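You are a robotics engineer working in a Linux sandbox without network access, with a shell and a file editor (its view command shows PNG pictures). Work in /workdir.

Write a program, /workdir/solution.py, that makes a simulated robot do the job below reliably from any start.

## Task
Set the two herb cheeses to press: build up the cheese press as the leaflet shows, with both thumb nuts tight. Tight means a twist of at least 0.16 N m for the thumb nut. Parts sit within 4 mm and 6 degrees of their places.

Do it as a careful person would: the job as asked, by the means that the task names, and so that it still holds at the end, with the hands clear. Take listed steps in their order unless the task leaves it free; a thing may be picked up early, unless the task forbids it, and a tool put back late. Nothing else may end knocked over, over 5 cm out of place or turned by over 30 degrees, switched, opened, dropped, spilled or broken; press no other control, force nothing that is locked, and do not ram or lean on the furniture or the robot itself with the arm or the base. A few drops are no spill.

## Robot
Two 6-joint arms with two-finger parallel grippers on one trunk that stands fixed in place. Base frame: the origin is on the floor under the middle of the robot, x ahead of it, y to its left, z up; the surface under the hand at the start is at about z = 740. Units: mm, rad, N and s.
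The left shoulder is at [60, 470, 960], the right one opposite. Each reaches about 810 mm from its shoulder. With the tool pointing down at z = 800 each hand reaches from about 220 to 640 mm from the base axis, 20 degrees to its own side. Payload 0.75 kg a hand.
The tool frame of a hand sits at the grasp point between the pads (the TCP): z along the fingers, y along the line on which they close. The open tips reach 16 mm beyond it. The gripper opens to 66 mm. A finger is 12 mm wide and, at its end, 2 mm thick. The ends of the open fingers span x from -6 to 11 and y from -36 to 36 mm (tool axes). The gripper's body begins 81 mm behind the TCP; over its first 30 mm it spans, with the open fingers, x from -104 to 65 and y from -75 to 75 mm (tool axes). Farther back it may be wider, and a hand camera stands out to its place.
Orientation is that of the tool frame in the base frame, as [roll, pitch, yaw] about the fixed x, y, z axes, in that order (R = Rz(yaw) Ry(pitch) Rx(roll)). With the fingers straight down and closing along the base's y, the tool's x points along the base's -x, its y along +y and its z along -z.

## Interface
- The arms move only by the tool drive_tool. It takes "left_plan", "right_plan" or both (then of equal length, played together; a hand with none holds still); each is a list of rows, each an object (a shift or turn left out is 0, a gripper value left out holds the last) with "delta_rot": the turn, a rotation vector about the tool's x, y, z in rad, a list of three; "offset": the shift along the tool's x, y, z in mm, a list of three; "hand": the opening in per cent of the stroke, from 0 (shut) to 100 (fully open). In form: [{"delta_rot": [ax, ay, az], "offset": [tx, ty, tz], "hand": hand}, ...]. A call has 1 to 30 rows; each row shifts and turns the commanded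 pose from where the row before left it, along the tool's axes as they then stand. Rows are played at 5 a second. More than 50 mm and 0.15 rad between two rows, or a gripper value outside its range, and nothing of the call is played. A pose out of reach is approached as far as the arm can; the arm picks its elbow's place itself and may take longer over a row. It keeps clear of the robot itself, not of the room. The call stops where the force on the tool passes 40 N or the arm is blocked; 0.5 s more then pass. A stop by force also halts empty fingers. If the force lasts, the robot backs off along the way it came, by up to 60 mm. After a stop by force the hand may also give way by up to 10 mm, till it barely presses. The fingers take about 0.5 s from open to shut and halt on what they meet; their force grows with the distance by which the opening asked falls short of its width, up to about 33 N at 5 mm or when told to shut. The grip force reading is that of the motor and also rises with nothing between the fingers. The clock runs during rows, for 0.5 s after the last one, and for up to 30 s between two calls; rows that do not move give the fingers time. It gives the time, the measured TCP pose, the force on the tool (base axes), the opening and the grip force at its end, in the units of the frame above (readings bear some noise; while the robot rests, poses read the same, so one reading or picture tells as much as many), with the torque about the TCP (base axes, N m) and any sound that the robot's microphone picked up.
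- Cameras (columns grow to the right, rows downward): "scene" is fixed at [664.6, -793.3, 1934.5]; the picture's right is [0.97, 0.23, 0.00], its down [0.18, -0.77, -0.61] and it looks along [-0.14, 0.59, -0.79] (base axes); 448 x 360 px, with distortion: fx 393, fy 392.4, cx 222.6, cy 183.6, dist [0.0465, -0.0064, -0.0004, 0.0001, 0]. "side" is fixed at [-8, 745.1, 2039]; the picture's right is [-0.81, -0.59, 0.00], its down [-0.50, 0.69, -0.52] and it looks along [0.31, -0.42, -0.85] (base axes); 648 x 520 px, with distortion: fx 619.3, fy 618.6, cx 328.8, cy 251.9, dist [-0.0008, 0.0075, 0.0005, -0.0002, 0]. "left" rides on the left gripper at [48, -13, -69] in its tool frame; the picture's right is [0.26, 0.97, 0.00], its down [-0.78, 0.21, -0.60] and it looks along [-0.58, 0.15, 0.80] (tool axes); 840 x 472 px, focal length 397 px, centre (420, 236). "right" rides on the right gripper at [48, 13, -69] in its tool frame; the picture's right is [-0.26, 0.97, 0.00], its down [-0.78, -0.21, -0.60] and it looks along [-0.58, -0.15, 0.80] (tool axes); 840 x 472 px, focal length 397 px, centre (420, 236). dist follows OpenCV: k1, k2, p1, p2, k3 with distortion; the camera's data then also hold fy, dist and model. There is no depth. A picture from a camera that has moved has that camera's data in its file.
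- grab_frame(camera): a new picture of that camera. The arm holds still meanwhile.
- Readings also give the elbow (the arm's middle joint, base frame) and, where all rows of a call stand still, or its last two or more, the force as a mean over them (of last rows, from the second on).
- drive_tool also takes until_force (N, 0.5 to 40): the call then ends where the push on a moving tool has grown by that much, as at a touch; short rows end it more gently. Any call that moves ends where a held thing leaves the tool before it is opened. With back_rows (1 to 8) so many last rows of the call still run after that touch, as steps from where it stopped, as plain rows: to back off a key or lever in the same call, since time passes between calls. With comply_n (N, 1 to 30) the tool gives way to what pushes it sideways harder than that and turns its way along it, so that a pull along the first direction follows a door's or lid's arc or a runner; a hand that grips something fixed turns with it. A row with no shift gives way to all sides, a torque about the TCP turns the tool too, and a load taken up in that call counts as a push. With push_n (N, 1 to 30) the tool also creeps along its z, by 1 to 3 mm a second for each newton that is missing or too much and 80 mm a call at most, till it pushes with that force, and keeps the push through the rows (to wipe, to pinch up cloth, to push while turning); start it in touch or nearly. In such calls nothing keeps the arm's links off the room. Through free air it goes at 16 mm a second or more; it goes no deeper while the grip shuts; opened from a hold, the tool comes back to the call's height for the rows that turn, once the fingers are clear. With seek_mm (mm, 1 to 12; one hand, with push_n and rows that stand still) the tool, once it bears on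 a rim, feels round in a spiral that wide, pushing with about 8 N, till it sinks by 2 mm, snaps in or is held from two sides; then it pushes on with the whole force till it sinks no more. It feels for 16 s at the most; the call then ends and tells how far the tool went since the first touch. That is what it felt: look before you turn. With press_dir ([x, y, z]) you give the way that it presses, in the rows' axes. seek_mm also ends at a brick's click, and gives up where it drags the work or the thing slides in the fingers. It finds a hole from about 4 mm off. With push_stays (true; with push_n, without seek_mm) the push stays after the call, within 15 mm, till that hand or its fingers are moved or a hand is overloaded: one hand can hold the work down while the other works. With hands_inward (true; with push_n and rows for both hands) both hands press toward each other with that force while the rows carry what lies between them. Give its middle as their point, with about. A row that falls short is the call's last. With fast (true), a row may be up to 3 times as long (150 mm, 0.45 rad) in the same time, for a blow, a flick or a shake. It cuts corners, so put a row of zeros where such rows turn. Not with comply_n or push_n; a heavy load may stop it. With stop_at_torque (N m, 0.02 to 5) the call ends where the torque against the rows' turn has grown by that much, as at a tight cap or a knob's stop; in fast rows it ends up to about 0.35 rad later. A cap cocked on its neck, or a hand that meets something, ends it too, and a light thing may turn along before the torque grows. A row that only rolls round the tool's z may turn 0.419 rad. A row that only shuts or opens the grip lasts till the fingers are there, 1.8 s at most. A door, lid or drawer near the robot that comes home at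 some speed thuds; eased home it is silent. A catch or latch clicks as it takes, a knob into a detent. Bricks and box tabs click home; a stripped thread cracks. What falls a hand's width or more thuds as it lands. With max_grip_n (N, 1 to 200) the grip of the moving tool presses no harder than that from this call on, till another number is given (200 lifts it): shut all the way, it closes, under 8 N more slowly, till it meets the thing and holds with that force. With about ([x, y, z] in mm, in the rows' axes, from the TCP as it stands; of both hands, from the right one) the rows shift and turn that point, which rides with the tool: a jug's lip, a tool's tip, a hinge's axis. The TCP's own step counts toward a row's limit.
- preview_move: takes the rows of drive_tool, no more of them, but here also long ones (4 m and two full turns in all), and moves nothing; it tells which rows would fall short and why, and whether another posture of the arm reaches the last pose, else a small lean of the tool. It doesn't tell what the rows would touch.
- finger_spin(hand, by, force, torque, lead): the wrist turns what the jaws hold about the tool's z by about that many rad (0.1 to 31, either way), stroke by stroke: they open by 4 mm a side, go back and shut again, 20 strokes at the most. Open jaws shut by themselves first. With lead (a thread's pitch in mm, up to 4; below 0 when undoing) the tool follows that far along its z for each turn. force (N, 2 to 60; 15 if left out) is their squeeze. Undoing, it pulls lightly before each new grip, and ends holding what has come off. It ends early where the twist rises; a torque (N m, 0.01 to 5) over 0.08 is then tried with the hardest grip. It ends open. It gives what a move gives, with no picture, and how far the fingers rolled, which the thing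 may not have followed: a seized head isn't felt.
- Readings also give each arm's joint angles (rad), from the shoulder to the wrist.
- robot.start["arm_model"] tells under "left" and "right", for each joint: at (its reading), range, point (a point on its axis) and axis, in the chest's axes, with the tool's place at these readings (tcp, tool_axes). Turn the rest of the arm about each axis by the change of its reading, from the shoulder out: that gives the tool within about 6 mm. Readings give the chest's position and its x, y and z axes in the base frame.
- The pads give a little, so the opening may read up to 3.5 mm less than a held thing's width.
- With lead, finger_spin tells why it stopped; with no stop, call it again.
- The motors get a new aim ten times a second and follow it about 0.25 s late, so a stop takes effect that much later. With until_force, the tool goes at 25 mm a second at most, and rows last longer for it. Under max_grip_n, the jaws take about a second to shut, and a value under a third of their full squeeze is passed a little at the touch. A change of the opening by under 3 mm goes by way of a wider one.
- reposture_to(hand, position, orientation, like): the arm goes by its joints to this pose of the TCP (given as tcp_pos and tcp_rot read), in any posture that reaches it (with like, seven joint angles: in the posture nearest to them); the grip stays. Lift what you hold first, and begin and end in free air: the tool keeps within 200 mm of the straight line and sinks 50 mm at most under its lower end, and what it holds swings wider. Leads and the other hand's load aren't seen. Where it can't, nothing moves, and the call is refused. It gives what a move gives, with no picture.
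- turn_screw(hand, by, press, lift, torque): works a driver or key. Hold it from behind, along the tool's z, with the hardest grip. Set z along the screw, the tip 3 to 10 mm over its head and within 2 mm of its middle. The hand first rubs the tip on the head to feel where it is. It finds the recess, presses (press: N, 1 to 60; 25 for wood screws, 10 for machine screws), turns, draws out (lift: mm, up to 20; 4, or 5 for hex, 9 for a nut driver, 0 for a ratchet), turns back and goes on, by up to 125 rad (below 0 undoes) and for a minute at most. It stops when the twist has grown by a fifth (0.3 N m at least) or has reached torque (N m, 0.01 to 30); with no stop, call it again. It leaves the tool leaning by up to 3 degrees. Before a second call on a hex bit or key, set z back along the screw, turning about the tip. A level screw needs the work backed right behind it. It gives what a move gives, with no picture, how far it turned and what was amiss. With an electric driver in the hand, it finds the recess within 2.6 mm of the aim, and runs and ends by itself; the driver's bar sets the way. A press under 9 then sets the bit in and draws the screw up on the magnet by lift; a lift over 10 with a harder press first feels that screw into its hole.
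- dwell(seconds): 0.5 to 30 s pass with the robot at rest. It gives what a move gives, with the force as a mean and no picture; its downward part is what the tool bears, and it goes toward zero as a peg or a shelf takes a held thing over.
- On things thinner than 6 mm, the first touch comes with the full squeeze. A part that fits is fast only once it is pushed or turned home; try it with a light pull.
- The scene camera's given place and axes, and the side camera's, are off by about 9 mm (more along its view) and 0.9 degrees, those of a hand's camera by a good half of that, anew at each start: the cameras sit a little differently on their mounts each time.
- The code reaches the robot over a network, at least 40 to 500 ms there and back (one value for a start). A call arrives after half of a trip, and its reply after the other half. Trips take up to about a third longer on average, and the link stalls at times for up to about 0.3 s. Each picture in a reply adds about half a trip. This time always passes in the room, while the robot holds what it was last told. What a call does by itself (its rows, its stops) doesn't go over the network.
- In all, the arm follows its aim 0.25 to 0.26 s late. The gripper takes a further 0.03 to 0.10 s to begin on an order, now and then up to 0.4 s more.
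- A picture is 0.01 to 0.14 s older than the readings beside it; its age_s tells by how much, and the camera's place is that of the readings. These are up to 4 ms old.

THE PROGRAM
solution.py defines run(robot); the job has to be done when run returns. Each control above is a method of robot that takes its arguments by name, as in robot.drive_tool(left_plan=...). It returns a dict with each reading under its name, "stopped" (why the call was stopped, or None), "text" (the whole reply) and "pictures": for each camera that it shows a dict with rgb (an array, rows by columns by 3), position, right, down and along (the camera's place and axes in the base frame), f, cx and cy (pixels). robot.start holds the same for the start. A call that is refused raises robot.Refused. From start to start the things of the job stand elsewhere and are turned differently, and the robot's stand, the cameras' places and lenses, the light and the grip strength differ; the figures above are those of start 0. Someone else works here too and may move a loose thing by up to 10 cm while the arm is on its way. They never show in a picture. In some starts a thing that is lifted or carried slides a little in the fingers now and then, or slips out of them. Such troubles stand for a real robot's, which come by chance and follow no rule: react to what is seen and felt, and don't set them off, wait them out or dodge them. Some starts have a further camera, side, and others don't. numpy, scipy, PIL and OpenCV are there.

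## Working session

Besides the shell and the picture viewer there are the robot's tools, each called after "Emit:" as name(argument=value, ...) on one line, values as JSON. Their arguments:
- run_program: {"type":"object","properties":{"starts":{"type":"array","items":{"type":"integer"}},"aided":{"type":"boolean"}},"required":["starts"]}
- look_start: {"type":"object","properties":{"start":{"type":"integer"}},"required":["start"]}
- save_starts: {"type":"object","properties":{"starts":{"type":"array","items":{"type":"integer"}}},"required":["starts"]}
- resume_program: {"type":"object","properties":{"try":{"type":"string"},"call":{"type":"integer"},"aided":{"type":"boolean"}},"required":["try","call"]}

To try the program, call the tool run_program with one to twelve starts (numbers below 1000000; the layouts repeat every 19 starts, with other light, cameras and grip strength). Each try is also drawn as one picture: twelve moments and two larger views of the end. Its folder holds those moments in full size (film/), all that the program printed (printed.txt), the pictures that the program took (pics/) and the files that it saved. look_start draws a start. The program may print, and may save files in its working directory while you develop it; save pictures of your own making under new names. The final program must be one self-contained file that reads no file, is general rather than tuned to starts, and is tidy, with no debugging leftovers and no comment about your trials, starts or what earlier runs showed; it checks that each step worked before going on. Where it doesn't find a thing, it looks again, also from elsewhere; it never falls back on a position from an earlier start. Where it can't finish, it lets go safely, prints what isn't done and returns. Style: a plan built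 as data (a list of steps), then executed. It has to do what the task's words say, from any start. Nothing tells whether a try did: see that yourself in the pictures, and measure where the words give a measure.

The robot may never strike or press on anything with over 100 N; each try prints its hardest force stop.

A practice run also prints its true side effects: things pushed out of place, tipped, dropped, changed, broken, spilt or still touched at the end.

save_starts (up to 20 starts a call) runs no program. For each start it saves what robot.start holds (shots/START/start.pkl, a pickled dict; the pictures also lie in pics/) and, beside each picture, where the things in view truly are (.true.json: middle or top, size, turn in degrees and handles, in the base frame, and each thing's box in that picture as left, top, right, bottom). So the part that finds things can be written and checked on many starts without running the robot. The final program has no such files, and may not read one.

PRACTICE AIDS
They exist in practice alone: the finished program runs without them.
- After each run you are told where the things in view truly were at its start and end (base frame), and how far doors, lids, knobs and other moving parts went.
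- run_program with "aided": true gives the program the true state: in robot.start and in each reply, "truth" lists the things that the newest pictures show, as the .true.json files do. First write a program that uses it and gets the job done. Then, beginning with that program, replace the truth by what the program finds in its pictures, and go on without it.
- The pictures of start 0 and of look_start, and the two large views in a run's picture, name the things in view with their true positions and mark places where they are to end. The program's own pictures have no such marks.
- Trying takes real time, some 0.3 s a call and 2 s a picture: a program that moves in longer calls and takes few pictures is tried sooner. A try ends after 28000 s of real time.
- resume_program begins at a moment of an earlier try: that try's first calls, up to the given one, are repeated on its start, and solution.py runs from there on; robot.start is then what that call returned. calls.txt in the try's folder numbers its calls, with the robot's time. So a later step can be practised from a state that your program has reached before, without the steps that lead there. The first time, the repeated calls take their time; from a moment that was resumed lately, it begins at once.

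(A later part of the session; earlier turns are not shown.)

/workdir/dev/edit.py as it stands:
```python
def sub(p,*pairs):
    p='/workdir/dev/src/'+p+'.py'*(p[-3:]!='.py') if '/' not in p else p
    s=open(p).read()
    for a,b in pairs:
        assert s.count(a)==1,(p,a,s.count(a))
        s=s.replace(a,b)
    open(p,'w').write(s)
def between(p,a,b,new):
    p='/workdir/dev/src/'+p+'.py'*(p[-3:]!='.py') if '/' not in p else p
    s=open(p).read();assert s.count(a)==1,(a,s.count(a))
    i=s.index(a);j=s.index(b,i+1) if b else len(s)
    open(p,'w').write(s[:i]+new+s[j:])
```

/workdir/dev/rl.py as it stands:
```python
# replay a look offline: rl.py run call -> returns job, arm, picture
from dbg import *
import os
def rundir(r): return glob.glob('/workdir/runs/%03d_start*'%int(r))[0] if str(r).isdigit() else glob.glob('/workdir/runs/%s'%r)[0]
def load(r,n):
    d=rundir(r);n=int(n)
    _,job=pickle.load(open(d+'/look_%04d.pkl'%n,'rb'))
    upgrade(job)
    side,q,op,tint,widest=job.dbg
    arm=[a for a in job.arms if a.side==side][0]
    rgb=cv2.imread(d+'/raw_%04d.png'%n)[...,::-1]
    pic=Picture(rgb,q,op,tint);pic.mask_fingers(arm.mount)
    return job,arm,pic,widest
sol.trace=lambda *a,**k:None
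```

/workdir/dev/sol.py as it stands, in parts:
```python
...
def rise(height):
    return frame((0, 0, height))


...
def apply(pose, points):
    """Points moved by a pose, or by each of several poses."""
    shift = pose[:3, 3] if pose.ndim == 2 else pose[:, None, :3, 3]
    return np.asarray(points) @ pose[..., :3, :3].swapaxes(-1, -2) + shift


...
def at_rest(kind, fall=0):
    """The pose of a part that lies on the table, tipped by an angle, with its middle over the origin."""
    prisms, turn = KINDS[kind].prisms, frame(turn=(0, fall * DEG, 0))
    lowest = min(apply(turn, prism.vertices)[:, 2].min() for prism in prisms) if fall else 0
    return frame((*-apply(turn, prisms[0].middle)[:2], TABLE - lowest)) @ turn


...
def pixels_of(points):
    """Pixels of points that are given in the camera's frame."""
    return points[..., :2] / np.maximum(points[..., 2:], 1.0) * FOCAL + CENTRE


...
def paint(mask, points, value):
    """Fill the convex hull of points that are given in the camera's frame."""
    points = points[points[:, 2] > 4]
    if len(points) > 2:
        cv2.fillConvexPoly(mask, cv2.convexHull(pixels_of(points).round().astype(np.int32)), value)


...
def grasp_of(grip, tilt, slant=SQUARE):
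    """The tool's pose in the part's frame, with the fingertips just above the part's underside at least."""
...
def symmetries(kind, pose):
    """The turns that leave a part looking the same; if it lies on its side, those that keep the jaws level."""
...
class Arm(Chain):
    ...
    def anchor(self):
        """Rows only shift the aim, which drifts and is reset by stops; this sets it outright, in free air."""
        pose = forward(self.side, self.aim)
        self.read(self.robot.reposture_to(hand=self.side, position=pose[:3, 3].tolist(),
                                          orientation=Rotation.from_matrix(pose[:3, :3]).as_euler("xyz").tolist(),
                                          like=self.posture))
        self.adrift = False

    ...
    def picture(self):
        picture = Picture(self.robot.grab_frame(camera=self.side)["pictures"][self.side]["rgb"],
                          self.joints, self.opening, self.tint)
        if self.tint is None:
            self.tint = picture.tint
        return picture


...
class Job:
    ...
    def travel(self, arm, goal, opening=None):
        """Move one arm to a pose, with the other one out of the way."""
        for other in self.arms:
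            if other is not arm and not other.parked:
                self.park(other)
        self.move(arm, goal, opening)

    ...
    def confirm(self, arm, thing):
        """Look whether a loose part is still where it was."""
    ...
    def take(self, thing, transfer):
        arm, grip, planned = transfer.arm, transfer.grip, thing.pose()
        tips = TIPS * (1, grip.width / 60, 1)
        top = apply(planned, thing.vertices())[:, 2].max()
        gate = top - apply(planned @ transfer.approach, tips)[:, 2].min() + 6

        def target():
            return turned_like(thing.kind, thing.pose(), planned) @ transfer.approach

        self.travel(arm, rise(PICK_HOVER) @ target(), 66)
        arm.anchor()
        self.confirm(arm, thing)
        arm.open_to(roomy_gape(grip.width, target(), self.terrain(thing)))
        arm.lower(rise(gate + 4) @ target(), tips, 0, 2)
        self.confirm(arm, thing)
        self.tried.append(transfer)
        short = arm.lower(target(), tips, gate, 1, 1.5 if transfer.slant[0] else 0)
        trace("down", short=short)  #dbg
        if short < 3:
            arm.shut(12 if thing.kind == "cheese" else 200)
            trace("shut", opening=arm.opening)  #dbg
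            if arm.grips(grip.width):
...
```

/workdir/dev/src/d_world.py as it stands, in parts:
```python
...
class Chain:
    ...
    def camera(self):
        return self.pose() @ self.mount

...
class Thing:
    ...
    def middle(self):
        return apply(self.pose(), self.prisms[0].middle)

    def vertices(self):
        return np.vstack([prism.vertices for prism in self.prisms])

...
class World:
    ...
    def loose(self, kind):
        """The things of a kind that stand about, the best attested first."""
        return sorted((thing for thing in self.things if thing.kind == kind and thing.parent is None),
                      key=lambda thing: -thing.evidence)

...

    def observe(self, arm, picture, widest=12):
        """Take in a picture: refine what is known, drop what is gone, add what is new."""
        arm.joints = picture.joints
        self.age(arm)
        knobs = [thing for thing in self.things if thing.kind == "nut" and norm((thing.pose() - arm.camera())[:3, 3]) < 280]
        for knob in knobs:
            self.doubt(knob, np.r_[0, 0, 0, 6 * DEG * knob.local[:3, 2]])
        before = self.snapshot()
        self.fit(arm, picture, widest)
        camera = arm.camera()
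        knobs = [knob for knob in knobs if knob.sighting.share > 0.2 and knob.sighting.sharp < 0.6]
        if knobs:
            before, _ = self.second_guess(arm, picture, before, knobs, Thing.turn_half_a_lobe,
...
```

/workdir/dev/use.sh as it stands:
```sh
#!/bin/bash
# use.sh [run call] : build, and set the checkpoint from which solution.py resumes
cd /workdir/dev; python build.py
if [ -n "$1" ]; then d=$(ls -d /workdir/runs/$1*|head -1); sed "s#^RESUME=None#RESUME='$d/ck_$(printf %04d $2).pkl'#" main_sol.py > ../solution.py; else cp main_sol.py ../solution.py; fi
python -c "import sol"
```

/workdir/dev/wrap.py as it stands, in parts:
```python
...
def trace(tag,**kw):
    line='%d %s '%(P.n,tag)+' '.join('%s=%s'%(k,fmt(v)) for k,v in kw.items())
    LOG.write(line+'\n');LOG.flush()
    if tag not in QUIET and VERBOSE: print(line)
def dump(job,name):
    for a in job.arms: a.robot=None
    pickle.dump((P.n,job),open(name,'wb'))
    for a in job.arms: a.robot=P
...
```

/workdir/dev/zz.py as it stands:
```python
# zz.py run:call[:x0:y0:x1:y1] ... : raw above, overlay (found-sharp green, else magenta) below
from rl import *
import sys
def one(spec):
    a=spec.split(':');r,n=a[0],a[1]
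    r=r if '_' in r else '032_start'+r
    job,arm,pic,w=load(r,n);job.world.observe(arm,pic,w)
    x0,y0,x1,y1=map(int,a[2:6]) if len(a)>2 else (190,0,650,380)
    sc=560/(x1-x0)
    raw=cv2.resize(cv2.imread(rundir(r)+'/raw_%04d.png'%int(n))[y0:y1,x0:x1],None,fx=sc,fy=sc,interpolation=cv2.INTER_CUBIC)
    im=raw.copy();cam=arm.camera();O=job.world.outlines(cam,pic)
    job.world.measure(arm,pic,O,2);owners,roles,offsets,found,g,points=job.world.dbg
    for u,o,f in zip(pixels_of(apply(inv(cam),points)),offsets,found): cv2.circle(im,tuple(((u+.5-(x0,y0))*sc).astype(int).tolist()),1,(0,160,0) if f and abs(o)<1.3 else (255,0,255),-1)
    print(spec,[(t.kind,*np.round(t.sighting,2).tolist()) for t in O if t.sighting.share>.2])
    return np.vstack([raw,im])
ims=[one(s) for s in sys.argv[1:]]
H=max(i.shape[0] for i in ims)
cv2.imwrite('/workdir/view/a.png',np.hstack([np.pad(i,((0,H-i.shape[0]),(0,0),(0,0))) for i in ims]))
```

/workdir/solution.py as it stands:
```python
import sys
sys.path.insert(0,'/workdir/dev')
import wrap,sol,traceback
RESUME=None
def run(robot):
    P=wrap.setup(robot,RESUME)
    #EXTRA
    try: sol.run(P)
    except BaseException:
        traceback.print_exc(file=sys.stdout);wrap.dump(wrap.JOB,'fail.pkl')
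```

View /workdir/view/a.png

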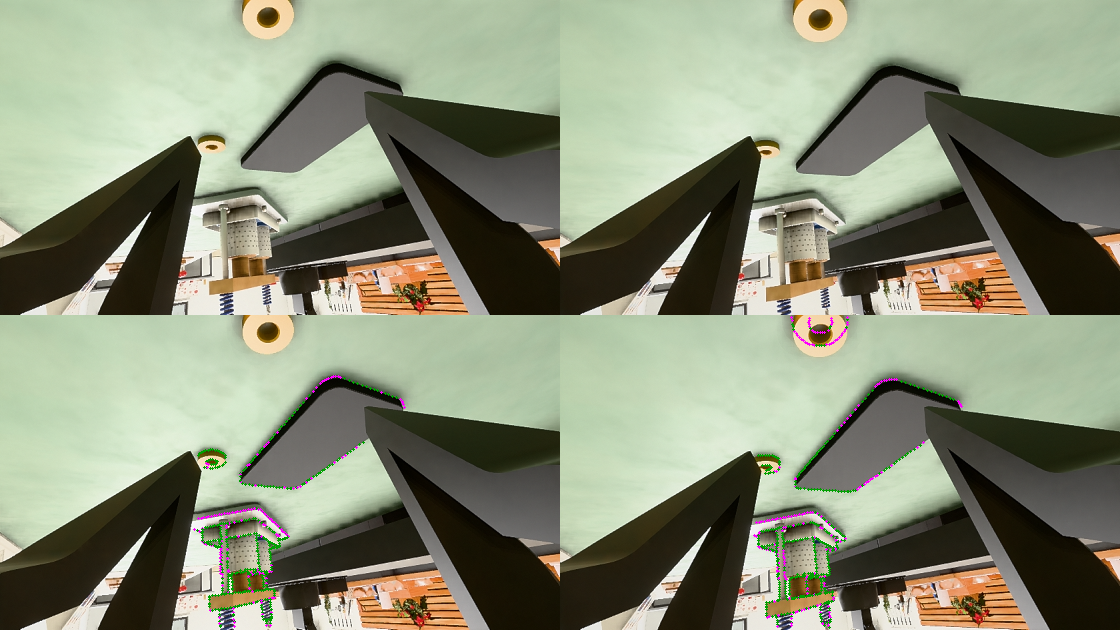

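```bash
cd /workdir/dev; cat > t70.py <<'EOF'
from rl import *
job,arm,pic,w=load('037_start56',672)
print(pic.tint,arm.tint)
for y,x in((40,400),(45,420),(20,375),(100,300),(215,310),(430,370),(450,330)):
    r,g,b=np.log(pic.image[y,x]+8);print(y,x,pic.image[y,x].round(),np.round([r-g,b-g,g]-pic.tint,2),list(LABEL)[pic.labels[y,x]])
cols=np.array([(0,120,0),(255,255,255),(40,40,40),(0,0,255),(0,160,255),(255,0,0),(128,128,128)],np.uint8)
cv2.imwrite('/workdir/view/a.png',cols[pic.labels])
for kind in GRIPS:
  for g in GRIPS[kind][:1]+GRIPS[kind][2:3]*(kind in FALLS):
    row=[]
    for t in sorted(TILTS):
        cam=rise(55)@(at_rest(kind,FALLS[kind][0]) if g.lying else at_rest(kind))
        pose=(at_rest(kind,FALLS[kind][0])@symmetries(kind,at_rest(kind,FALLS[kind][0]))[0] if g.lying else at_rest(kind))
        cam=rise(55)@pose@grasp_of(g,t)@MOUNTS['right']
        V=np.vstack([p.vertices for p in KINDS[kind].prisms]);u=pixels_of(apply(inv(cam)@pose,V))
        row.append('%d:%.1f'%(round(t/DEG),(abs(u-CENTRE)<SIZE/2-3).all(1).mean()))
    print(kind,g.lying,*row[6:])
EOF
python t70.py; grep -h " plan " ../runs/03[5-7]_*/trace.txt | grep -o "tilt=[-0-9]*" | sort | uniq -c
```

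```text
[-0.09 -0.15  5.4 ] [-0.11 -0.19  5.28]
40 400 [151. 112.  27.] [ 0.37 -1.1  -0.61] tan
45 420 [247. 218. 175.] [ 0.21 -0.06  0.02] pale
20 375 [249. 221. 179.] [ 0.21 -0.05  0.04] pale
100 300 [202. 222. 193.] [0.   0.02 0.04] table
215 310 [244. 221. 182.] [ 0.19 -0.03  0.03] pale
430 370 [202. 149.  88.] [ 0.39 -0.34 -0.35] tan
450 330 [107. 112. 129.] [ 0.05  0.29 -0.61] dark
tray False -12:0.7 0:0.7 12:0.6 22:0.6 31:0.6 38:0.5 44:0.5 49:0.5 54:0.5
grid False -12:0.9 0:0.8 12:0.7 22:0.6 31:0.5 38:0.4 44:0.3 49:0.3 54:0.2
mould False -12:1.0 0:0.9 12:0.8 22:0.6 31:0.5 38:0.4 44:0.4 49:0.4 54:0.4
mould True -12:0.9 0:0.6 12:0.5 22:0.5 31:0.5 38:0.4 44:0.3 49:0.3 54:0.3
cheese False -12:1.0 0:1.0 12:0.8 22:0.6 31:0.5 38:0.3 44:0.3 49:0.3 54:0.3
cheese True -12:1.0 0:0.8 12:0.6 22:0.5 31:0.5 38:0.3 44:0.3 49:0.3 54:0.2
follower False -12:1.0 0:1.0 12:0.9 22:0.7 31:0.6 38:0.5 44:0.3 49:0.3 54:0.2
follower True -12:1.0 0:1.0 12:1.0 22:1.0 31:0.9 38:0.8 44:0.7 49:0.7 54:0.6
bar False -12:0.8 0:1.0 12:1.0 22:0.9 31:0.9 38:0.8 44:0.8 49:0.8 54:0.8
spring False -12:1.0 0:1.0 12:1.0 22:0.9 31:0.7 38:0.5 44:0.5 49:0.5 54:0.5
spring True -12:1.0 0:1.0 12:0.9 22:0.5 31:0.5 38:0.5 44:0.5 49:0.3 54:0.2
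washer False -12:1.0 0:1.0 12:1.0 22:0.9 31:0.6 38:0.4 44:0.2 49:0.0 54:0.0
nut False -12:1.0 0:1.0 12:1.0 22:0.9 31:0.6 38:0.4 44:0.3 49:0.1 54:0.1
nut True -12:1.0 0:1.0 12:1.0 22:1.0 31:0.8 38:0.7 44:0.5 49:0.4 54:0.3
     15 tilt=-12
     29 tilt=-22
     30 tilt=-31
     15 tilt=-38
     14 tilt=-44
      6 tilt=-49
      1 tilt=-54
     82 tilt=0
     74 tilt=12
     62 tilt=22
     50 tilt=31
     15 tilt=38
     12 tilt=44
      4 tilt=49
      1 tilt=54
```

View /workdir/view/a.png

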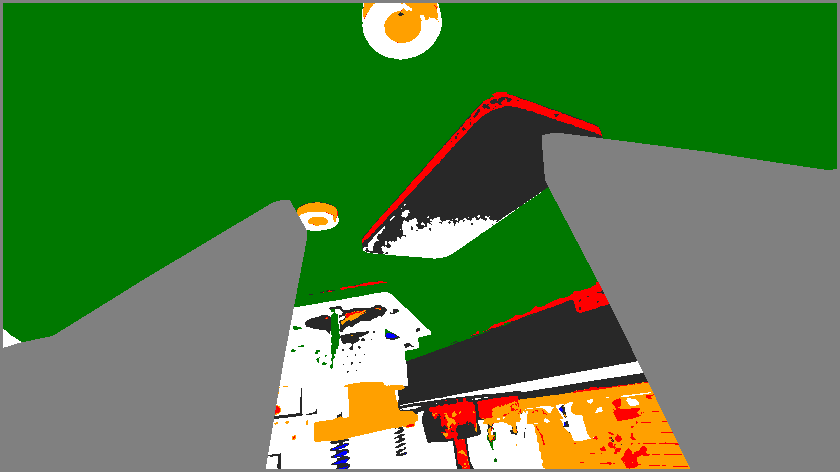

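```bash
cd /workdir/dev; cat > t71.py <<'EOF'
from rl import *
import collections,sys
out=collections.defaultdict(list)
for d in sorted(glob.glob('/workdir/runs/03[67]_*')):
    ns=[int(l.split()[0]) for l in open(d+'/trace.txt') if ' hover ' in l or ' held ' in l]
    for n in ns[::2]:
        try: job,arm,pic,w=load(d.split('/')[-1],n)
        except Exception as e: continue
        arm.joints=pic.joints;cam=arm.camera()
        near=[t for t in job.world.things if norm(t.middle()-cam[:3,3])<200]
        ids=np.zeros(SIZE[::-1],np.uint8)
        for i,t in sorted(enumerate(job.world.things),key=lambda x:-norm(x[1].middle()-cam[:3,3])):
            for p in t.prisms: paint(ids,apply(inv(cam)@t.pose(),p.vertices),i+1)
        L=np.log(pic.image[::3,::3]+8);tones=np.stack([L[...,0]-L[...,1],L[...,2]-L[...,1],L[...,1]],-1)-pic.tint
        for t in near:
            if t.kind not in('washer','cheese','mould','tray','base'): continue
            m=cv2.erode(np.uint8(ids==job.world.things.index(t)+1),np.ones((13,13),np.uint8))[::3,::3]>0
            m&=pic.labels[::3,::3]!=LABEL['unseen']
            if m.sum()<50: continue
            pale=m&(pic.labels[::3,::3]==LABEL['pale'])
            out[t.kind].append((d[-11:],n,t.parent is arm,pale.sum()/m.sum(),tones[pale][::max(1,pale.sum()//200)]))
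pickle.dump(dict(out),open('/tmp/glare.pkl','wb'))
for k,v in out.items():
    T=np.vstack([x[4] for x in v]);print(k,len(v),np.percentile(T,[2,10,50,90,98],axis=0).round(2).T.tolist())
for x in out['washer']:
    if x[3]>.12: print(x[:3],round(x[3],2),np.median(x[4],0).round(2))
EOF
OMP_NUM_THREADS=1 timeout 560 python t71.py
```

```text
tray 272 [[0.06, 0.13, 0.15, 0.18, 0.2], [0.02, 0.06, 0.1, 0.14, 0.21], [-0.57, -0.48, -0.05, 0.37, 0.51]]
base 238 [[0.08, 0.11, 0.16, 0.2, 0.23], [-0.04, 0.01, 0.08, 0.16, 0.19], [-0.47, -0.28, -0.01, 0.32, 0.5]]
mould 301 [[0.09, 0.12, 0.15, 0.18, 0.21], [-0.0, 0.03, 0.09, 0.14, 0.18], [-0.55, -0.4, -0.0, 0.33, 0.46]]
cheese 151 [[0.09, 0.13, 0.17, 0.2, 0.22], [-0.05, -0.01, 0.04, 0.08, 0.11], [-0.43, -0.17, 0.18, 0.38, 0.46]]
washer 157 [[0.09, 0.12, 0.18, 0.22, 0.24], [-0.12, -0.07, 0.05, 0.15, 0.19], [-0.53, -0.35, 0.04, 0.28, 0.34]]
('036_start37', 674, False) 0.13 [ 0.21 -0.1   0.16]
('036_start37', 736, False) 0.17 [ 0.2  -0.06  0.32]
('036_start37', 753, False) 0.19 [ 0.16 -0.08  0.28]
('036_start37', 848, False) 0.18 [0.18 0.12 0.11]
('036_start38', 1086, False) 0.14 [0.17 0.12 0.11]
('036_start44', 708, True) 0.14 [0.18 0.04 0.19]
('036_start44', 787, False) 0.25 [0.17 0.08 0.11]
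('036_start45', 774, True) 0.19 [0.17 0.12 0.08]
('036_start45', 856, False) 0.28 [0.19 0.08 0.2 ]
('036_start46', 698, True) 0.15 [0.11 0.02 0.2 ]
('036_start46', 765, False) 0.33 [0.13 0.11 0.1 ]
('036_start47', 684, True) 0.24 [ 0.18  0.04 -0.05]
('036_start47', 763, False) 0.18 [ 0.2   0.05 -0.21]
('037_start49', 981, False) 0.26 [0.17 0.09 0.12]
('037_start50', 764, True) 0.16 [0.17 0.11 0.04]
('037_start50', 839, False) 0.28 [0.19 0.08 0.05]
('037_start51', 838, False) 0.15 [0.17 0.11 0.1 ]
('037_start52', 825, True) 0.12 [0.18 0.03 0.09]
('037_start52', 900, False) 0.51 [ 0.18  0.05 -0.05]
('037_start54', 849, False) 0.59 [ 0.17  0.05 -0.04]
('037_start55', 803, True) 0.19 [ 0.21  0.04 -0.26]
('037_start55', 835, False) 0.14 [0.12 0.19 0.3 ]
('037_start56', 683, False) 0.55 [ 0.21 -0.06  0.03]
('037_start56', 705, False) 0.63 [ 0.2  -0.05  0.04]
('037_start57', 802, True) 0.15 [0.17 0.14 0.05]
('037_start58', 675, True) 0.16 [0.12 0.06 0.08]
('037_start58', 752, False) 0.27 [0.15 0.08 0.07]
('037_start58', 799, False) 0.13 [0.13 0.08 0.02]
('037_start59', 744, False) 0.24 [ 0.21  0.04 -0.03]
('037_start59', 794, False) 0.18 [0.17 0.07 0.05]
('037_start62', 806, True) 0.17 [0.11 0.02 0.23]
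('037_start62', 843, False) 0.25 [0.13 0.11 0.06]
```

```bash
cd /workdir/runs; for s in 57 55 52; do echo == $s; awk '/step name=fit the first washer/,/step name=fit the first nut/' 037_start$s/trace.txt | grep -v -E " (lower|lift|guess|slide|stroke|wring|hover|down|shut) " | cut -c1-175 | sed 's/press=.*//; s/inhand.*//'; done | head -130
```

```text
== 57
769 step name=fit the first washer t=1213.30 cpu=209.91 wall=1327.23
769 plan arm=left cost=5.64 direct=True tilt=22.00 slant=(0 0 0) at=[291.08 -53.27 740.02] lie=0.36
787 truth kind=washer err=[-0.41 0.08 -1.14] yaw=0.00 tilt=(0.00 0.33) 
787 held sighting=(0.78 0.70 0.98 0.98 29.95) at=[5.75 -0.15 16.89] axis=[-0.38 0.00 -0.93] 
792 truth kind=washer err=[0.25 -0.35 -0.84] yaw=0.00 tilt=(0.00 0.30) 
792 held sighting=(0.78 0.65 0.98 0.98 25.95) at=[5.76 -0.16 16.87] axis=[-0.38 0.00 -0.93] 
798 jiggle force=[-0.50 -0.40 0.70]
802 truth kind=washer err=[-0.70 0.29 -0.20] yaw=0.00 tilt=(6.00 4.87) 
802 held sighting=(0.54 0.79 1.00 1.00 23.70) at=[5.73 -0.14 17.52] axis=[-0.46 0.01 -0.89] 
802 placed short=0.31 error=[-0.18 -0.01 -0.32] tilt=4.87
809 seat sighting=(1.64 0.75 1.00 0.97 51.55) error=[-0.61 -0.23 0.02] home=[-105.61 -0.23 164.02]
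809 step name=fit the second washer t=1269.30 cpu=217.10 wall=1377.31
809 plan arm=right cost=4.66 direct=False tilt=31.00 slant=(0 0 0) at=[697.37 -292.77 739.69] lie=0.33
830 truth kind=washer err=[0.94 1.75 -0.88] yaw=0.00 tilt=(1.00 0.40) 
830 held sighting=(0.79 0.70 1.00 1.00 29.40) at=[6.45 0.09 17.16] axis=[-0.51 -0.00 -0.86] 
839 set level=True
844 plan arm=left cost=3.94 direct=True tilt=0.00 slant=(0 0 0) at=[350.54 125.54 740.00] lie=0.00
866 truth kind=washer err=[-0.30 0.62 0.04] yaw=0.00 tilt=(1.00 0.97) 
866 held sighting=(0.77 0.62 1.00 1.00 25.20) at=[3.87 -0.04 17.16] axis=[-0.00 0.00 -1.00] 
871 truth kind=washer err=[0.44 1.01 0.21] yaw=0.00 tilt=(0.00 1.30) 
871 held sighting=(0.77 0.55 1.00 1.00 19.20) at=[3.80 -0.05 17.31] axis=[0.02 0.01 -1.00] 
879 jiggle force=[-3.20 1.10 1.70]
881 jiggle force=[-2.00 1.10 0.90]
883 truth kind=washer err=[-0.52 0.87 0.39] yaw=0.00 tilt=(24.00 25.14) 
883 held sighting=(0.72 0.52 1.00 0.83 16.10) at=[4.65 0.35 16.88] axis=[-0.44 -0.00 -0.90] 
883 placed short=11.97 error=[-6.27 -5.92 12.41] tilt=25.14
886 truth kind=washer err=[1.68 -1.06 -1.40] yaw=0.00 tilt=(3.00 3.78) 
886 held sighting=(0.74 0.77 1.00 1.00 34.30) at=[6.75 0.06 13.43] axis=[-0.49 -0.02 -0.87] 
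892 truth kind=washer err=[2.21 -0.98 -2.33] yaw=0.00 tilt=(1.00 0.11) 
892 held sighting=(0.73 0.71 0.98 0.90 28.70) at=[6.86 0.04 13.21] axis=[-0.49 -0.02 -0.87] 
897 jiggle force=[-0.30 -0.70 6.30]
898 truth kind=washer err=[1.22 -0.79 -0.58] yaw=0.00 tilt=(1.00 0.90) 
898 held sighting=(0.75 0.77 1.00 0.98 33.00) at=[6.29 -0.02 14.37] axis=[-0.53 -0.02 -0.85] 
898 placed short=16.73 error=[-3.30 -5.05 16.10] tilt=0.90
901 truth kind=washer err=[1.78 -1.19 -1.54] yaw=0.00 tilt=(1.00 0.81) 
901 held sighting=(0.74 0.73 1.00 0.98 31.10) at=[6.54 -0.02 13.84] axis=[-0.54 -0.03 -0.84] 
907 truth kind=washer err=[1.67 -0.52 -0.96] yaw=0.00 tilt=(0.00 0.43) 
907 held sighting=(0.74 0.81 1.00 0.78 35.40) at=[6.54 -0.01 13.83] axis=[-0.54 -0.03 -0.84] 
914 jiggle force=[0.10 -1.50 6.20]
915 truth kind=washer err=[1.72 -0.51 -0.38] yaw=0.00 tilt=(1.00 1.09) 
915 held sighting=(0.72 0.72 1.00 0.80 28.80) at=[6.26 0.00 14.28] axis=[-0.55 -0.03 -0.83] 
915 placed short=16.10 error=[-1.58 -4.71 15.91] tilt=1.09
918 truth kind=washer err=[1.31 -0.46 -0.79] yaw=0.00 tilt=(1.00 0.63) 
918 held sighting=(0.74 0.78 1.00 1.00 32.80) at=[6.19 -0.00 14.45] axis=[-0.56 -0.02 -0.83] 
918 SETBACK why=the washer does not go into its place
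920 truth kind=washer err=[0.37 -0.27 -0.52] yaw=0.00 tilt=(34.00 33.11) 
920 held sighting=(0.72 0.71 0.97 0.97 26.80) at=[5.79 0.01 15.30] axis=[-0.56 -0.02 -0.83] 
927 set level=True
932 plan arm=left cost=5.20 direct=True tilt=-22.00 slant=(0 0 0) at=[502.91 297.62 740.00] lie=0.00
951 truth kind=washer err=[0.63 -0.02 -0.06] yaw=0.00 tilt=(1.00 1.22) 
951 held sighting=(0.75 0.71 1.00 1.00 30.20) at=[0.39 0.06 17.30] axis=[0.37 -0.00 -0.93] 
957 truth kind=washer err=[-0.10 0.63 0.77] yaw=0.00 tilt=(0.00 0.78) 
957 held sighting=(0.75 0.76 1.00 1.00 34.20) at=[0.28 0.08 17.60] axis=[0.36 0.00 -0.93] 
967 truth kind=washer err=[0.04 0.16 0.36] yaw=0.00 tilt=(1.00 0.46) 
967 held sighting=(0.66 0.78 1.00 0.95 29.55) at=[0.36 0.08 17.54] axis=[0.35 0.00 -0.94] 
967 placed short=-1.93 error=[0.89 0.36 -1.84] tilt=0.46
974 seat sighting=(1.92 0.67 1.00 0.96 45.50) error=[0.82 0.20 -0.01] home=[105.82 0.20 163.99]
974 step name=fit the first nut t=1515.30 cpu=250.38 wall=1602.67
== 55
664 step name=fit the first washer t=1186.70 cpu=209.06 wall=1355.36
664 plan arm=right cost=6.02 direct=True tilt=22.00 slant=(0 0 0) at=[593.93 -361.09 739.82] lie=0.48
683 truth kind=washer err=[0.90 0.67 -0.03] yaw=0.00 tilt=(1.00 0.71) 
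683 held sighting=(0.77 0.73 1.00 1.00 31.05) at=[5.43 0.23 16.88] axis=[-0.37 0.00 -0.93] 
688 truth kind=washer err=[1.19 1.03 -0.63] yaw=0.00 tilt=(1.00 0.40) 
688 held sighting=(0.76 0.69 1.00 0.98 28.20) at=[5.58 0.28 16.59] axis=[-0.38 0.00 -0.93] 
695 jiggle force=[-1.50 -2.60 2.00]
700 jiggle force=[0.20 -1.20 7.60]
701 truth kind=washer err=[-0.04 -0.73 0.64] yaw=0.00 tilt=(26.00 25.67) 
701 held sighting=(0.59 0.80 0.62 0.50 10.15) at=[6.33 0.30 16.20] axis=[-0.74 -0.03 -0.67] 
701 placed short=7.95 error=[0.08 0.44 8.19] tilt=25.67
704 truth kind=washer err=[0.62 -0.87 0.81] yaw=0.00 tilt=(1.00 0.83) 
704 held sighting=(0.76 0.95 0.80 0.80 33.40) at=[6.76 0.29 15.71] axis=[-0.74 -0.03 -0.67] 
710 truth kind=washer err=[0.20 -0.98 0.87] yaw=0.00 tilt=(0.00 0.27) 
710 held sighting=(0.77 0.90 0.85 0.85 30.95) at=[6.73 0.31 15.75] axis=[-0.74 -0.03 -0.67] 
719 truth kind=washer err=[0.69 -0.06 0.90] yaw=0.00 tilt=(1.00 0.26) 
719 held sighting=(0.57 0.91 0.71 0.71 19.20) at=[6.68 0.28 15.89] axis=[-0.74 -0.03 -0.67] 
719 placed short=-0.18 error=[0.70 1.01 -0.36] tilt=0.26
727 seat sighting=(1.14 0.79 0.97 0.86 27.20) error=[0.54 0.75 -0.12] home=[-104.46 0.75 163.88]
727 step name=fit the second washer t=1287.20 cpu=218.93 wall=1440.83
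727 plan arm=right cost=5.35 direct=False tilt=31.00 slant=(0 0 0) at=[616.72 -106.17 739.66] lie=0.04
745 truth kind=washer err=[0.60 -0.02 -0.13] yaw=0.00 tilt=(1.00 2.23) 
745 held sighting=(0.79 0.80 1.00 1.00 34.75) at=[4.65 0.14 18.78] axis=[-0.49 0.00 -0.87] 
754 set level=True
759 plan arm=left cost=3.82 direct=True tilt=0.00 slant=(0 0 0) at=[290.15 64.71 740.24] lie=0.08
781 truth kind=washer err=[0.65 -0.43 -1.22] yaw=0.00 tilt=(1.00 3.59) 
781 held sighting=(0.76 0.64 1.00 1.00 26.60) at=[3.77 -0.07 15.30] axis=[-0.05 0.00 -1.00] 
787 truth kind=washer err=[1.00 -0.08 -0.86] yaw=0.00 tilt=(3.00 0.52) 
787 held sighting=(0.76 0.58 1.00 1.00 21.60) at=[3.78 -0.08 15.26] axis=[-0.04 0.00 -1.00] 
795 jiggle force=[-2.20 1.80 2.40]
797 jiggle force=[-1.80 2.00 1.80]
799 jiggle force=[-1.40 0.10 0.00]
803 truth kind=washer err=[1.30 -0.82 -0.44] yaw=0.00 tilt=(15.00 14.41) 
803 held sighting=(0.61 0.84 0.98 0.98 29.35) at=[5.12 -0.15 14.79] axis=[-0.29 -0.01 -0.96] 
803 placed short=0.66 error=[0.45 -0.03 1.00] tilt=14.41
810 seat sighting=(1.85 0.76 1.00 1.00 53.05) error=[-0.06 -0.25 0.16] home=[104.94 -0.25 164.16]
810 step name=fit the first nut t=1429.30 cpu=235.72 wall=1561.04
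== 52
725 step name=fit the first washer t=1366.90 cpu=244.51 wall=1476.26
725 plan arm=right cost=4.14 direct=True tilt=12.00 slant=(0 0 0) at=[568.69 -274.91 739.87] lie=0.20
744 truth kind=washer err=[0.94 0.03 -0.38] yaw=0.00 tilt=(1.00 0.93) 
744 held sighting=(0.74 0.63 1.00 1.00 24.55) at=[4.02 0.08 16.42] axis=[-0.21 0.01 -0.98] 
750 truth kind=washer err=[0.58 -0.68 -0.63] yaw=0.00 tilt=(0.00 0.90) 
750 held sighting=(0.74 0.56 1.00 1.00 19.55) at=[3.93 0.09 16.59] axis=[-0.20 0.01 -0.98] 
757 jiggle force=[2.40 1.80 3.90]
759 truth kind=washer err=[-0.25 0.08 0.08] yaw=0.00 tilt=(8.00 6.32) 
759 held sighting=(0.74 0.57 1.00 1.00 20.40) at=[4.21 -0.02 16.72] axis=[-0.32 0.01 -0.95] 
759 placed short=14.73 error=[3.73 -3.05 14.51] tilt=6.32
762 truth kind=washer err=[0.67 -0.42 -1.13] yaw=0.00 tilt=(2.00 2.84) 
762 held sighting=(0.74 0.62 1.00 1.00 23.55) at=[4.99 0.31 15.09] axis=[-0.36 0.00 -0.93] 
764 truth kind=washer err=[2.04 -0.08 -1.36] yaw=0.00 tilt=(0.00 0.58) 
764 held sighting=(0.74 0.72 1.00 1.00 31.40) at=[5.24 0.41 14.53] axis=[-0.36 0.01 -0.93] 
770 truth kind=washer err=[1.57 0.03 -1.99] yaw=0.00 tilt=(1.00 0.78) 
770 held sighting=(0.74 0.73 1.00 1.00 32.40) at=[5.38 0.45 14.26] axis=[-0.37 0.01 -0.93] 
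775 jiggle force=[-3.50 -0.70 -1.70]
780 truth kind=washer err=[1.76 0.36 -0.63] yaw=0.00 tilt=(1.00 1.14) 
780 held sighting=(0.57 0.57 1.00 1.00 15.10) at=[5.32 0.43 14.65] axis=[-0.39 0.01 -0.92] 
780 placed short=0.53 error=[0.34 0.48 0.20] tilt=1.14
787 seat sighting=(1.63 0.63 1.00 1.00 33.20) error=[0.72 -0.68 0.30] home=[-104.28 -0.68 164.30]
791 doubt hoped=(3.51 0.67 0.99 0.98 67.85) rival=(3.49 0.73 0.98 0.98 80.15) error=[0.94 -0.96 -0.05]
791 step name=fit the second washer t=1470.90 cpu=273.07 wall=1585.25
791 plan arm=right cost=12.89 direct=True tilt=-44.00 slant=(0 0 0) at=[320.48 -492.76 740.15] lie=0.27
811 truth kind=washer err=[0.89 -0.15 -0.48] yaw=0.00 tilt=(6.00 1.30) 
811 held sighting=(0.76 0.71 1.00 1.00 31.60) at=[-2.28 0.05 18.77] axis=[0.71 0.01 -0.71] 
814 truth kind=washer err=[-0.26 -1.03 -0.62] yaw=0.00 tilt=(5.00 0.61) 
814 held sighting=(0.76 0.67 1.00 1.00 28.60) at=[-2.39 0.06 18.98] axis=[0.71 0.01 -0.70] 
825 truth kind=washer err=[0.79 -0.57 0.04] yaw=0.00 tilt=(5.00 0.42) 
825 held sighting=(0.66 0.65 1.00 1.00 22.10) at=[-2.32 0.03 18.76] axis=[0.72 0.02 -0.70] 
825 placed short=0.21 error=[-1.15 -0.08 0.38] tilt=0.42
834 seat sighting=(1.92 0.58 1.00 0.99 29.15) error=[-0.94 0.34 0.26] home=[104.06 0.34 164.26]
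```

```bash
cd /workdir/runs; awk '$1>=866 && $1<=916' 037_start57/trace.txt | grep -E " (lower|jiggle|placed|lift) " | cut -c1-120; cd ../dev; python zz.py 037_start57:871:250:0:600:330 037_start57:892:250:0:600:330 037_start57:898:250:0:600:330
```

```text
866 lower height=23.49 astray=2.10 force=[1.80 -0.90 -0.20]
867 lower height=10.30 astray=0.48 force=[3.10 -1.70 0.20]
868 lower height=4.69 astray=0.45 force=[2.60 -1.70 1.20]
869 lower height=2.97 astray=0.67 force=[2.10 -0.90 0.00]
870 lower height=0.46 astray=0.90 force=[3.60 -2.00 0.90]
871 lower height=24.31 astray=1.00 force=[3.60 -2.00 0.90]
872 lower height=24.04 astray=1.43 force=[0.00 -0.50 1.10]
873 lower height=20.93 astray=2.47 force=[-3.90 2.10 -1.10]
874 lower height=19.54 astray=0.96 force=[-4.50 2.80 -0.60]
875 lower height=18.15 astray=0.86 force=[-3.30 2.50 -1.30]
876 lower height=16.06 astray=0.27 force=[-2.90 2.40 -1.10]
877 lower height=15.50 astray=2.41 force=[-0.60 1.20 1.10]
878 lower height=14.36 astray=4.08 force=[2.60 -2.00 6.00]
879 jiggle force=[-3.20 1.10 1.70]
879 lower height=14.46 astray=5.67 force=[-3.20 1.10 1.70]
880 lower height=12.82 astray=6.78 force=[2.60 -3.40 7.60]
881 jiggle force=[-2.00 1.10 0.90]
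881 lower height=12.39 astray=9.73 force=[-2.00 1.10 0.90]
882 lower height=11.97 astray=9.59 force=[5.60 -7.20 7.20]
883 placed short=11.97 error=[-6.27 -5.92 12.41] tilt=25.14
884 lift moved=[3.68 -0.69 17.21] flip=[4.61 -24.20 14.49 2.20 -7.58 2.10] way=[-0.09 -5.66 -16.25 -0.05 21.92 0.16]
886 lower height=25.93 astray=3.54 force=[2.60 -2.60 -0.10]
887 lower height=12.14 astray=2.35 force=[2.50 -2.00 0.50]
888 lower height=8.51 astray=0.49 force=[2.80 -0.70 0.00]
889 lower height=5.80 astray=1.02 force=[0.90 -0.50 0.70]
890 lower height=2.60 astray=1.04 force=[-0.60 0.50 0.10]
891 lower height=0.60 astray=0.84 force=[-1.10 0.60 0.70]
892 lower height=24.86 astray=1.01 force=[-1.10 0.60 0.70]
893 lower height=22.65 astray=0.26 force=[0.10 -0.50 1.50]
894 lower height=21.25 astray=0.56 force=[0.50 -0.20 1.30]
895 lower height=18.24 astray=1.41 force=[0.10 -0.50 2.20]
896 lower height=17.13 astray=2.26 force=[0.90 0.00 6.90]
897 jiggle force=[-0.30 -0.70 6.30]
897 lower height=16.73 astray=4.85 force=[-0.30 -0.70 6.30]
898 placed short=16.73 error=[-3.30 -5.05 16.10] tilt=0.90
899 lift moved=[-1.89 -0.69 12.42] flip=[-3.31 -17.11 -23.06 5.62 16.25 -12.99] way=[-0.11 -11.06 -12.54 3.42 23.50 -4.1
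901 lower height=27.07 astray=1.45 force=[2.00 -2.30 0.30]
902 lower height=18.17 astray=0.45 force=[0.30 -0.30 0.60]
903 lower height=7.15 astray=0.35 force=[0.70 -0.50 1.70]
904 lower height=3.03 astray=1.05 force=[0.60 -0.20 0.50]
905 lower height=0.73 astray=1.00 force=[0.70 0.40 0.80]
906 lower height=-0.47 astray=0.81 force=[0.70 1.30 1.00]
907 lower height=23.49 astray=0.94 force=[0.70 1.30 1.00]
908 lower height=22.19 astray=0.30 force=[0.30 0.50 1.40]
909 lower height=20.19 astray=0.72 force=[0.90 0.10 1.50]
910 lower height=18.99 astray=1.35 force=[1.10 -0.80 1.20]
911 lower height=17.48 astray=1.00 force=[0.00 -0.70 0.90]
912 lower height=16.48 astray=1.92 force=[-1.10 -0.50 4.10]
913 lower height=16.48 astray=2.30 force=[-0.50 1.00 6.00]
914 jiggle force=[0.10 -1.50 6.20]
914 lower height=16.10 astray=4.67 force=[0.10 -1.50 6.20]
915 placed short=16.10 error=[-1.58 -4.71 15.91] tilt=1.09
916 lift moved=[-1.68 1.11 10.52] flip=[-0.33 -23.20 -19.57 -14.49 12.83 16.21] way=[-0.11 -11.82 -12.15 4.68 23.84 -5.3
037_start57:871:250:0:600:330 [('base', 0.33, 0.86, 0.98, 0.98, 28.4), ('tray', 0.29, 0.83, 1.0, 1.0, 43.55), ('grid', 0.24, 0.82, 0.95, 0.95, 15.0), ('mould', 0.29, 0.73, 1.0, 1.0, 21.05), ('mould', 0.3, 0.54, 1.0, 1.0, 12.35), ('bar', 0.28, 0.8, 1.0, 1.0, 21.4), ('spring', 0.64, 0.8, 0.93, 0.93, 15.0), ('washer', 0.77, 0.61, 1.0, 1.0, 24.2)]
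037_start57:892:250:0:600:330 [('slate', 0.2, 0.64, 0.96, 0.96, 5.0), ('nut', 0.62, 0.84, 1.0, 0.94, 20.8), ('bar', 0.48, 0.87, 0.99, 0.99, 44.8), ('spring', 0.38, 0.67, 0.88, 0.88, 3.4), ('spring', 0.45, 0.7, 0.95, 0.95, 10.0), ('washer', 0.73, 0.75, 0.98, 0.9, 30.85)]
037_start57:898:250:0:600:330 [('nut', 0.76, 0.69, 1.0, 0.98, 16.95), ('bar', 0.41, 0.8, 0.99, 0.99, 32.4), ('spring', 0.31, 0.52, 0.9, 0.9, 0.6), ('spring', 0.42, 0.88, 0.95, 0.95, 17.0), ('washer', 0.73, 0.39, 0.9, 0.9, 2.7)]
```

View /workdir/view/a.png

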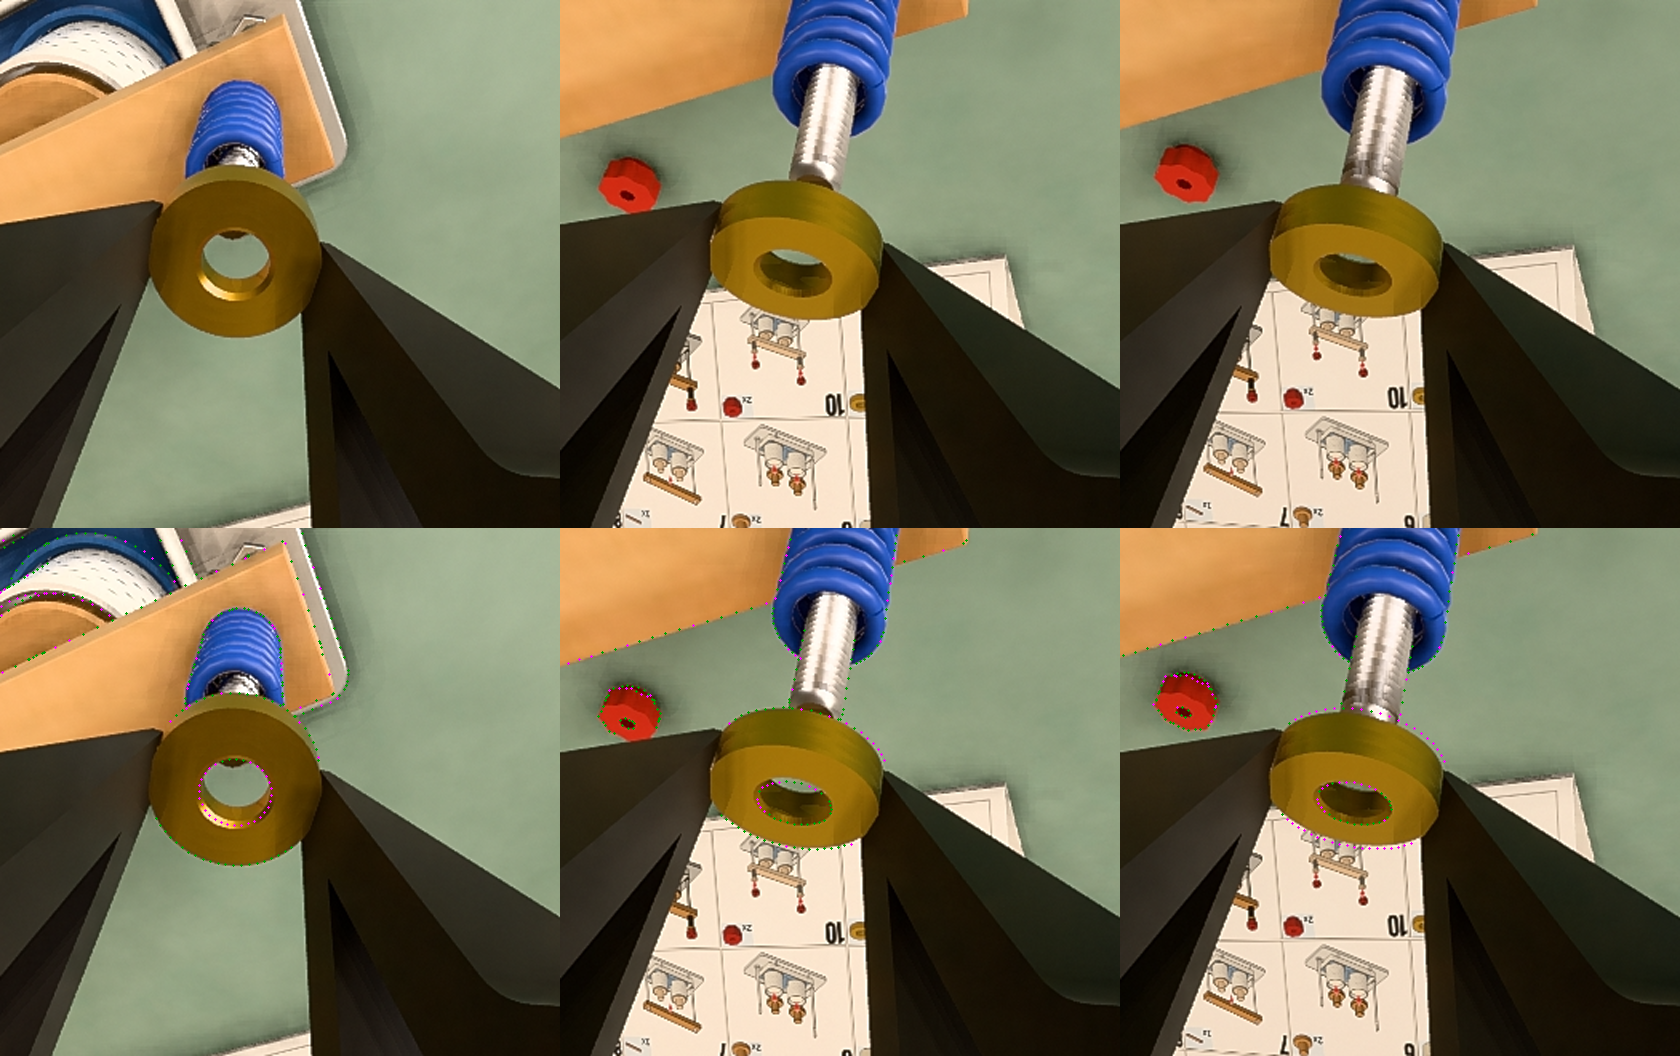

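```bash
cd /workdir/dev; cat > /tmp/e.py <<'EOF'
import sys
sys.path.insert(0,'/workdir/dev')
from edit import *
sub('d_world',('''    def observe(self, arm, picture, widest=12):
        """Take in a picture: refine what is known, drop what is gone, add what is new."""
        arm.joints = picture.joints
        self.age(arm)
''','''    def allow_for_glare(self, camera, picture):
        """Brass mirrors the room when it is seen aslant, so what is pale about a washer nearby counts as tan."""
        halo = np.zeros_like(picture.labels)
        for washer in self.loose("washer"):
            if norm(washer.middle() - camera[:3, 3]) < 220:
                paint(halo, apply(inv(camera) @ washer.pose(), washer.vertices() * (1.5, 1.5, 1)), 1)
        picture.labels[(halo > 0) & (picture.labels == LABEL["pale"])] = LABEL["tan"]

    def observe(self, arm, picture, widest=12):
        """Take in a picture: refine what is known, drop what is gone, add what is new."""
        arm.joints = picture.joints
        self.age(arm)
        self.allow_for_glare(arm.camera(), picture)
'''))
sub('g_job',('''        self.travel(arm, rise(PICK_HOVER) @ target(), 66)
        arm.anchor()
        self.confirm(arm, thing)
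''','''        hover = min(PICK_HOVER, gate + 44 - transfer.tilt / (2 * DEG))  # a hand that tilts forward looks past the part
        self.tried.append(transfer)
        self.travel(arm, rise(hover) @ target(), 66)
        arm.anchor()
        self.confirm(arm, thing)
'''),('''        self.confirm(arm, thing)
        self.tried.append(transfer)
        short''','''        self.confirm(arm, thing)
        short'''))
EOF
python /tmp/e.py; ./use.sh; cat > t70.py <<'EOF'
from rl import *
for kind in GRIPS:
  for g in GRIPS[kind][:1]+GRIPS[kind][2:3]*(kind in FALLS):
    row=[]
    for t in sorted(TILTS):
        pose=(at_rest(kind,FALLS[kind][0])@symmetries(kind,at_rest(kind,FALLS[kind][0]))[0] if g.lying else at_rest(kind))
        V=np.vstack([p.vertices for p in KINDS[kind].prisms])
        gate=apply(pose,V)[:,2].max()-apply(pose@grasp_of(g,t),TIPS*(1,g.width/60,1))[:,2].min()+6
        h=min(55,gate+44-t/(2*DEG))
        cam=rise(h)@pose@grasp_of(g,t)@MOUNTS['right']
        u=pixels_of(apply(inv(cam)@pose,V))
        row.append('%d:%d/%d:%.1f'%(round(t/DEG),h,gate,(abs(u-CENTRE)<SIZE/2-3).all(1).mean()))
    print(kind,g.lying,*row[7:])
EOF
python t70.py;  python zz.py 037_start56:672:200:0:600:300 037_start56:683:200:0:600:300 037_start56:716:200:0:600:300 | grep -o "('washer[^)]*)"
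```

```text
tray False 0:55/21:0.7 12:55/20:0.6 22:53/20:0.6 31:49/20:0.6 38:45/20:0.6 44:42/20:0.6 49:39/19:0.6 54:36/19:0.6
grid False 0:55/24:0.8 12:55/23:0.7 22:55/23:0.6 31:52/23:0.5 38:48/23:0.5 44:45/23:0.4 49:42/22:0.4 54:39/22:0.4
mould False 0:55/30:0.9 12:55/29:0.8 22:55/29:0.6 31:55/29:0.5 38:54/29:0.4 44:51/29:0.4 49:48/28:0.4 54:45/28:0.5
mould True 0:55/39:0.6 12:55/38:0.5 22:55/38:0.5 31:55/38:0.5 38:55/38:0.4 44:55/38:0.3 49:55/37:0.3 54:54/37:0.3
cheese False 0:55/22:1.0 12:55/21:0.8 22:54/21:0.6 31:50/21:0.6 38:46/21:0.5 44:43/21:0.4 49:40/20:0.5 54:37/20:0.5
cheese True 0:55/34:0.8 12:55/34:0.6 22:55/34:0.5 31:55/34:0.5 38:55/33:0.3 44:55/33:0.3 49:52/33:0.3 54:50/33:0.3
follower False 0:55/26:1.0 12:55/25:0.9 22:55/25:0.7 31:54/25:0.6 38:50/25:0.5 44:47/25:0.5 49:44/24:0.4 54:41/24:0.4
follower True 0:55/42:1.0 12:55/43:1.0 22:55/43:1.0 31:55/43:0.9 38:55/43:0.8 44:55/42:0.7 49:55/42:0.7 54:55/42:0.6
bar False 0:55/19:1.0 12:55/18:1.0 22:51/18:0.9 31:46/17:0.9 38:42/17:0.9 44:39/17:0.9 49:36/16:0.9 54:33/16:0.9
spring False 0:55/31:1.0 12:55/30:1.0 22:55/30:0.9 31:55/30:0.7 38:55/30:0.5 44:52/30:0.5 49:49/29:0.5 54:46/29:0.5
spring True 0:55/17:1.0 12:55/17:0.9 22:50/17:0.7 31:45/17:0.6 38:42/17:0.6 44:38/16:0.7 49:36/16:0.7 54:33/16:0.8
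washer False 0:54/10:1.0 12:47/9:1.0 22:41/8:1.0 31:36/7:1.0 38:32/7:1.0 44:29/7:1.0 49:26/6:1.0 54:23/6:1.0
nut False 0:55/17:1.0 12:54/16:1.0 22:49/16:1.0 31:45/16:0.9 38:41/16:0.8 44:38/16:0.8 49:35/15:0.8 54:32/15:0.9
nut True 0:55/24:1.0 12:55/24:1.0 22:55/24:1.0 31:53/24:0.9 38:49/24:0.8 44:46/24:0.7 49:43/23:0.7 54:40/23:0.7
('washer', 0.74, 0.76, 1.0, 1.0, 31.75)
('washer', 0.84, 0.81, 0.64, 0.64, 9.2)
('washer', 0.62, 0.9, 0.57, 0.57, 8.25)
('washer', 0.76, 0.72, 1.0, 1.0, 30.65)
('washer', 0.52, 0.92, 0.53, 0.53, 5.5)
('washer', 0.73, 0.79, 1.0, 1.0, 34.0)
```

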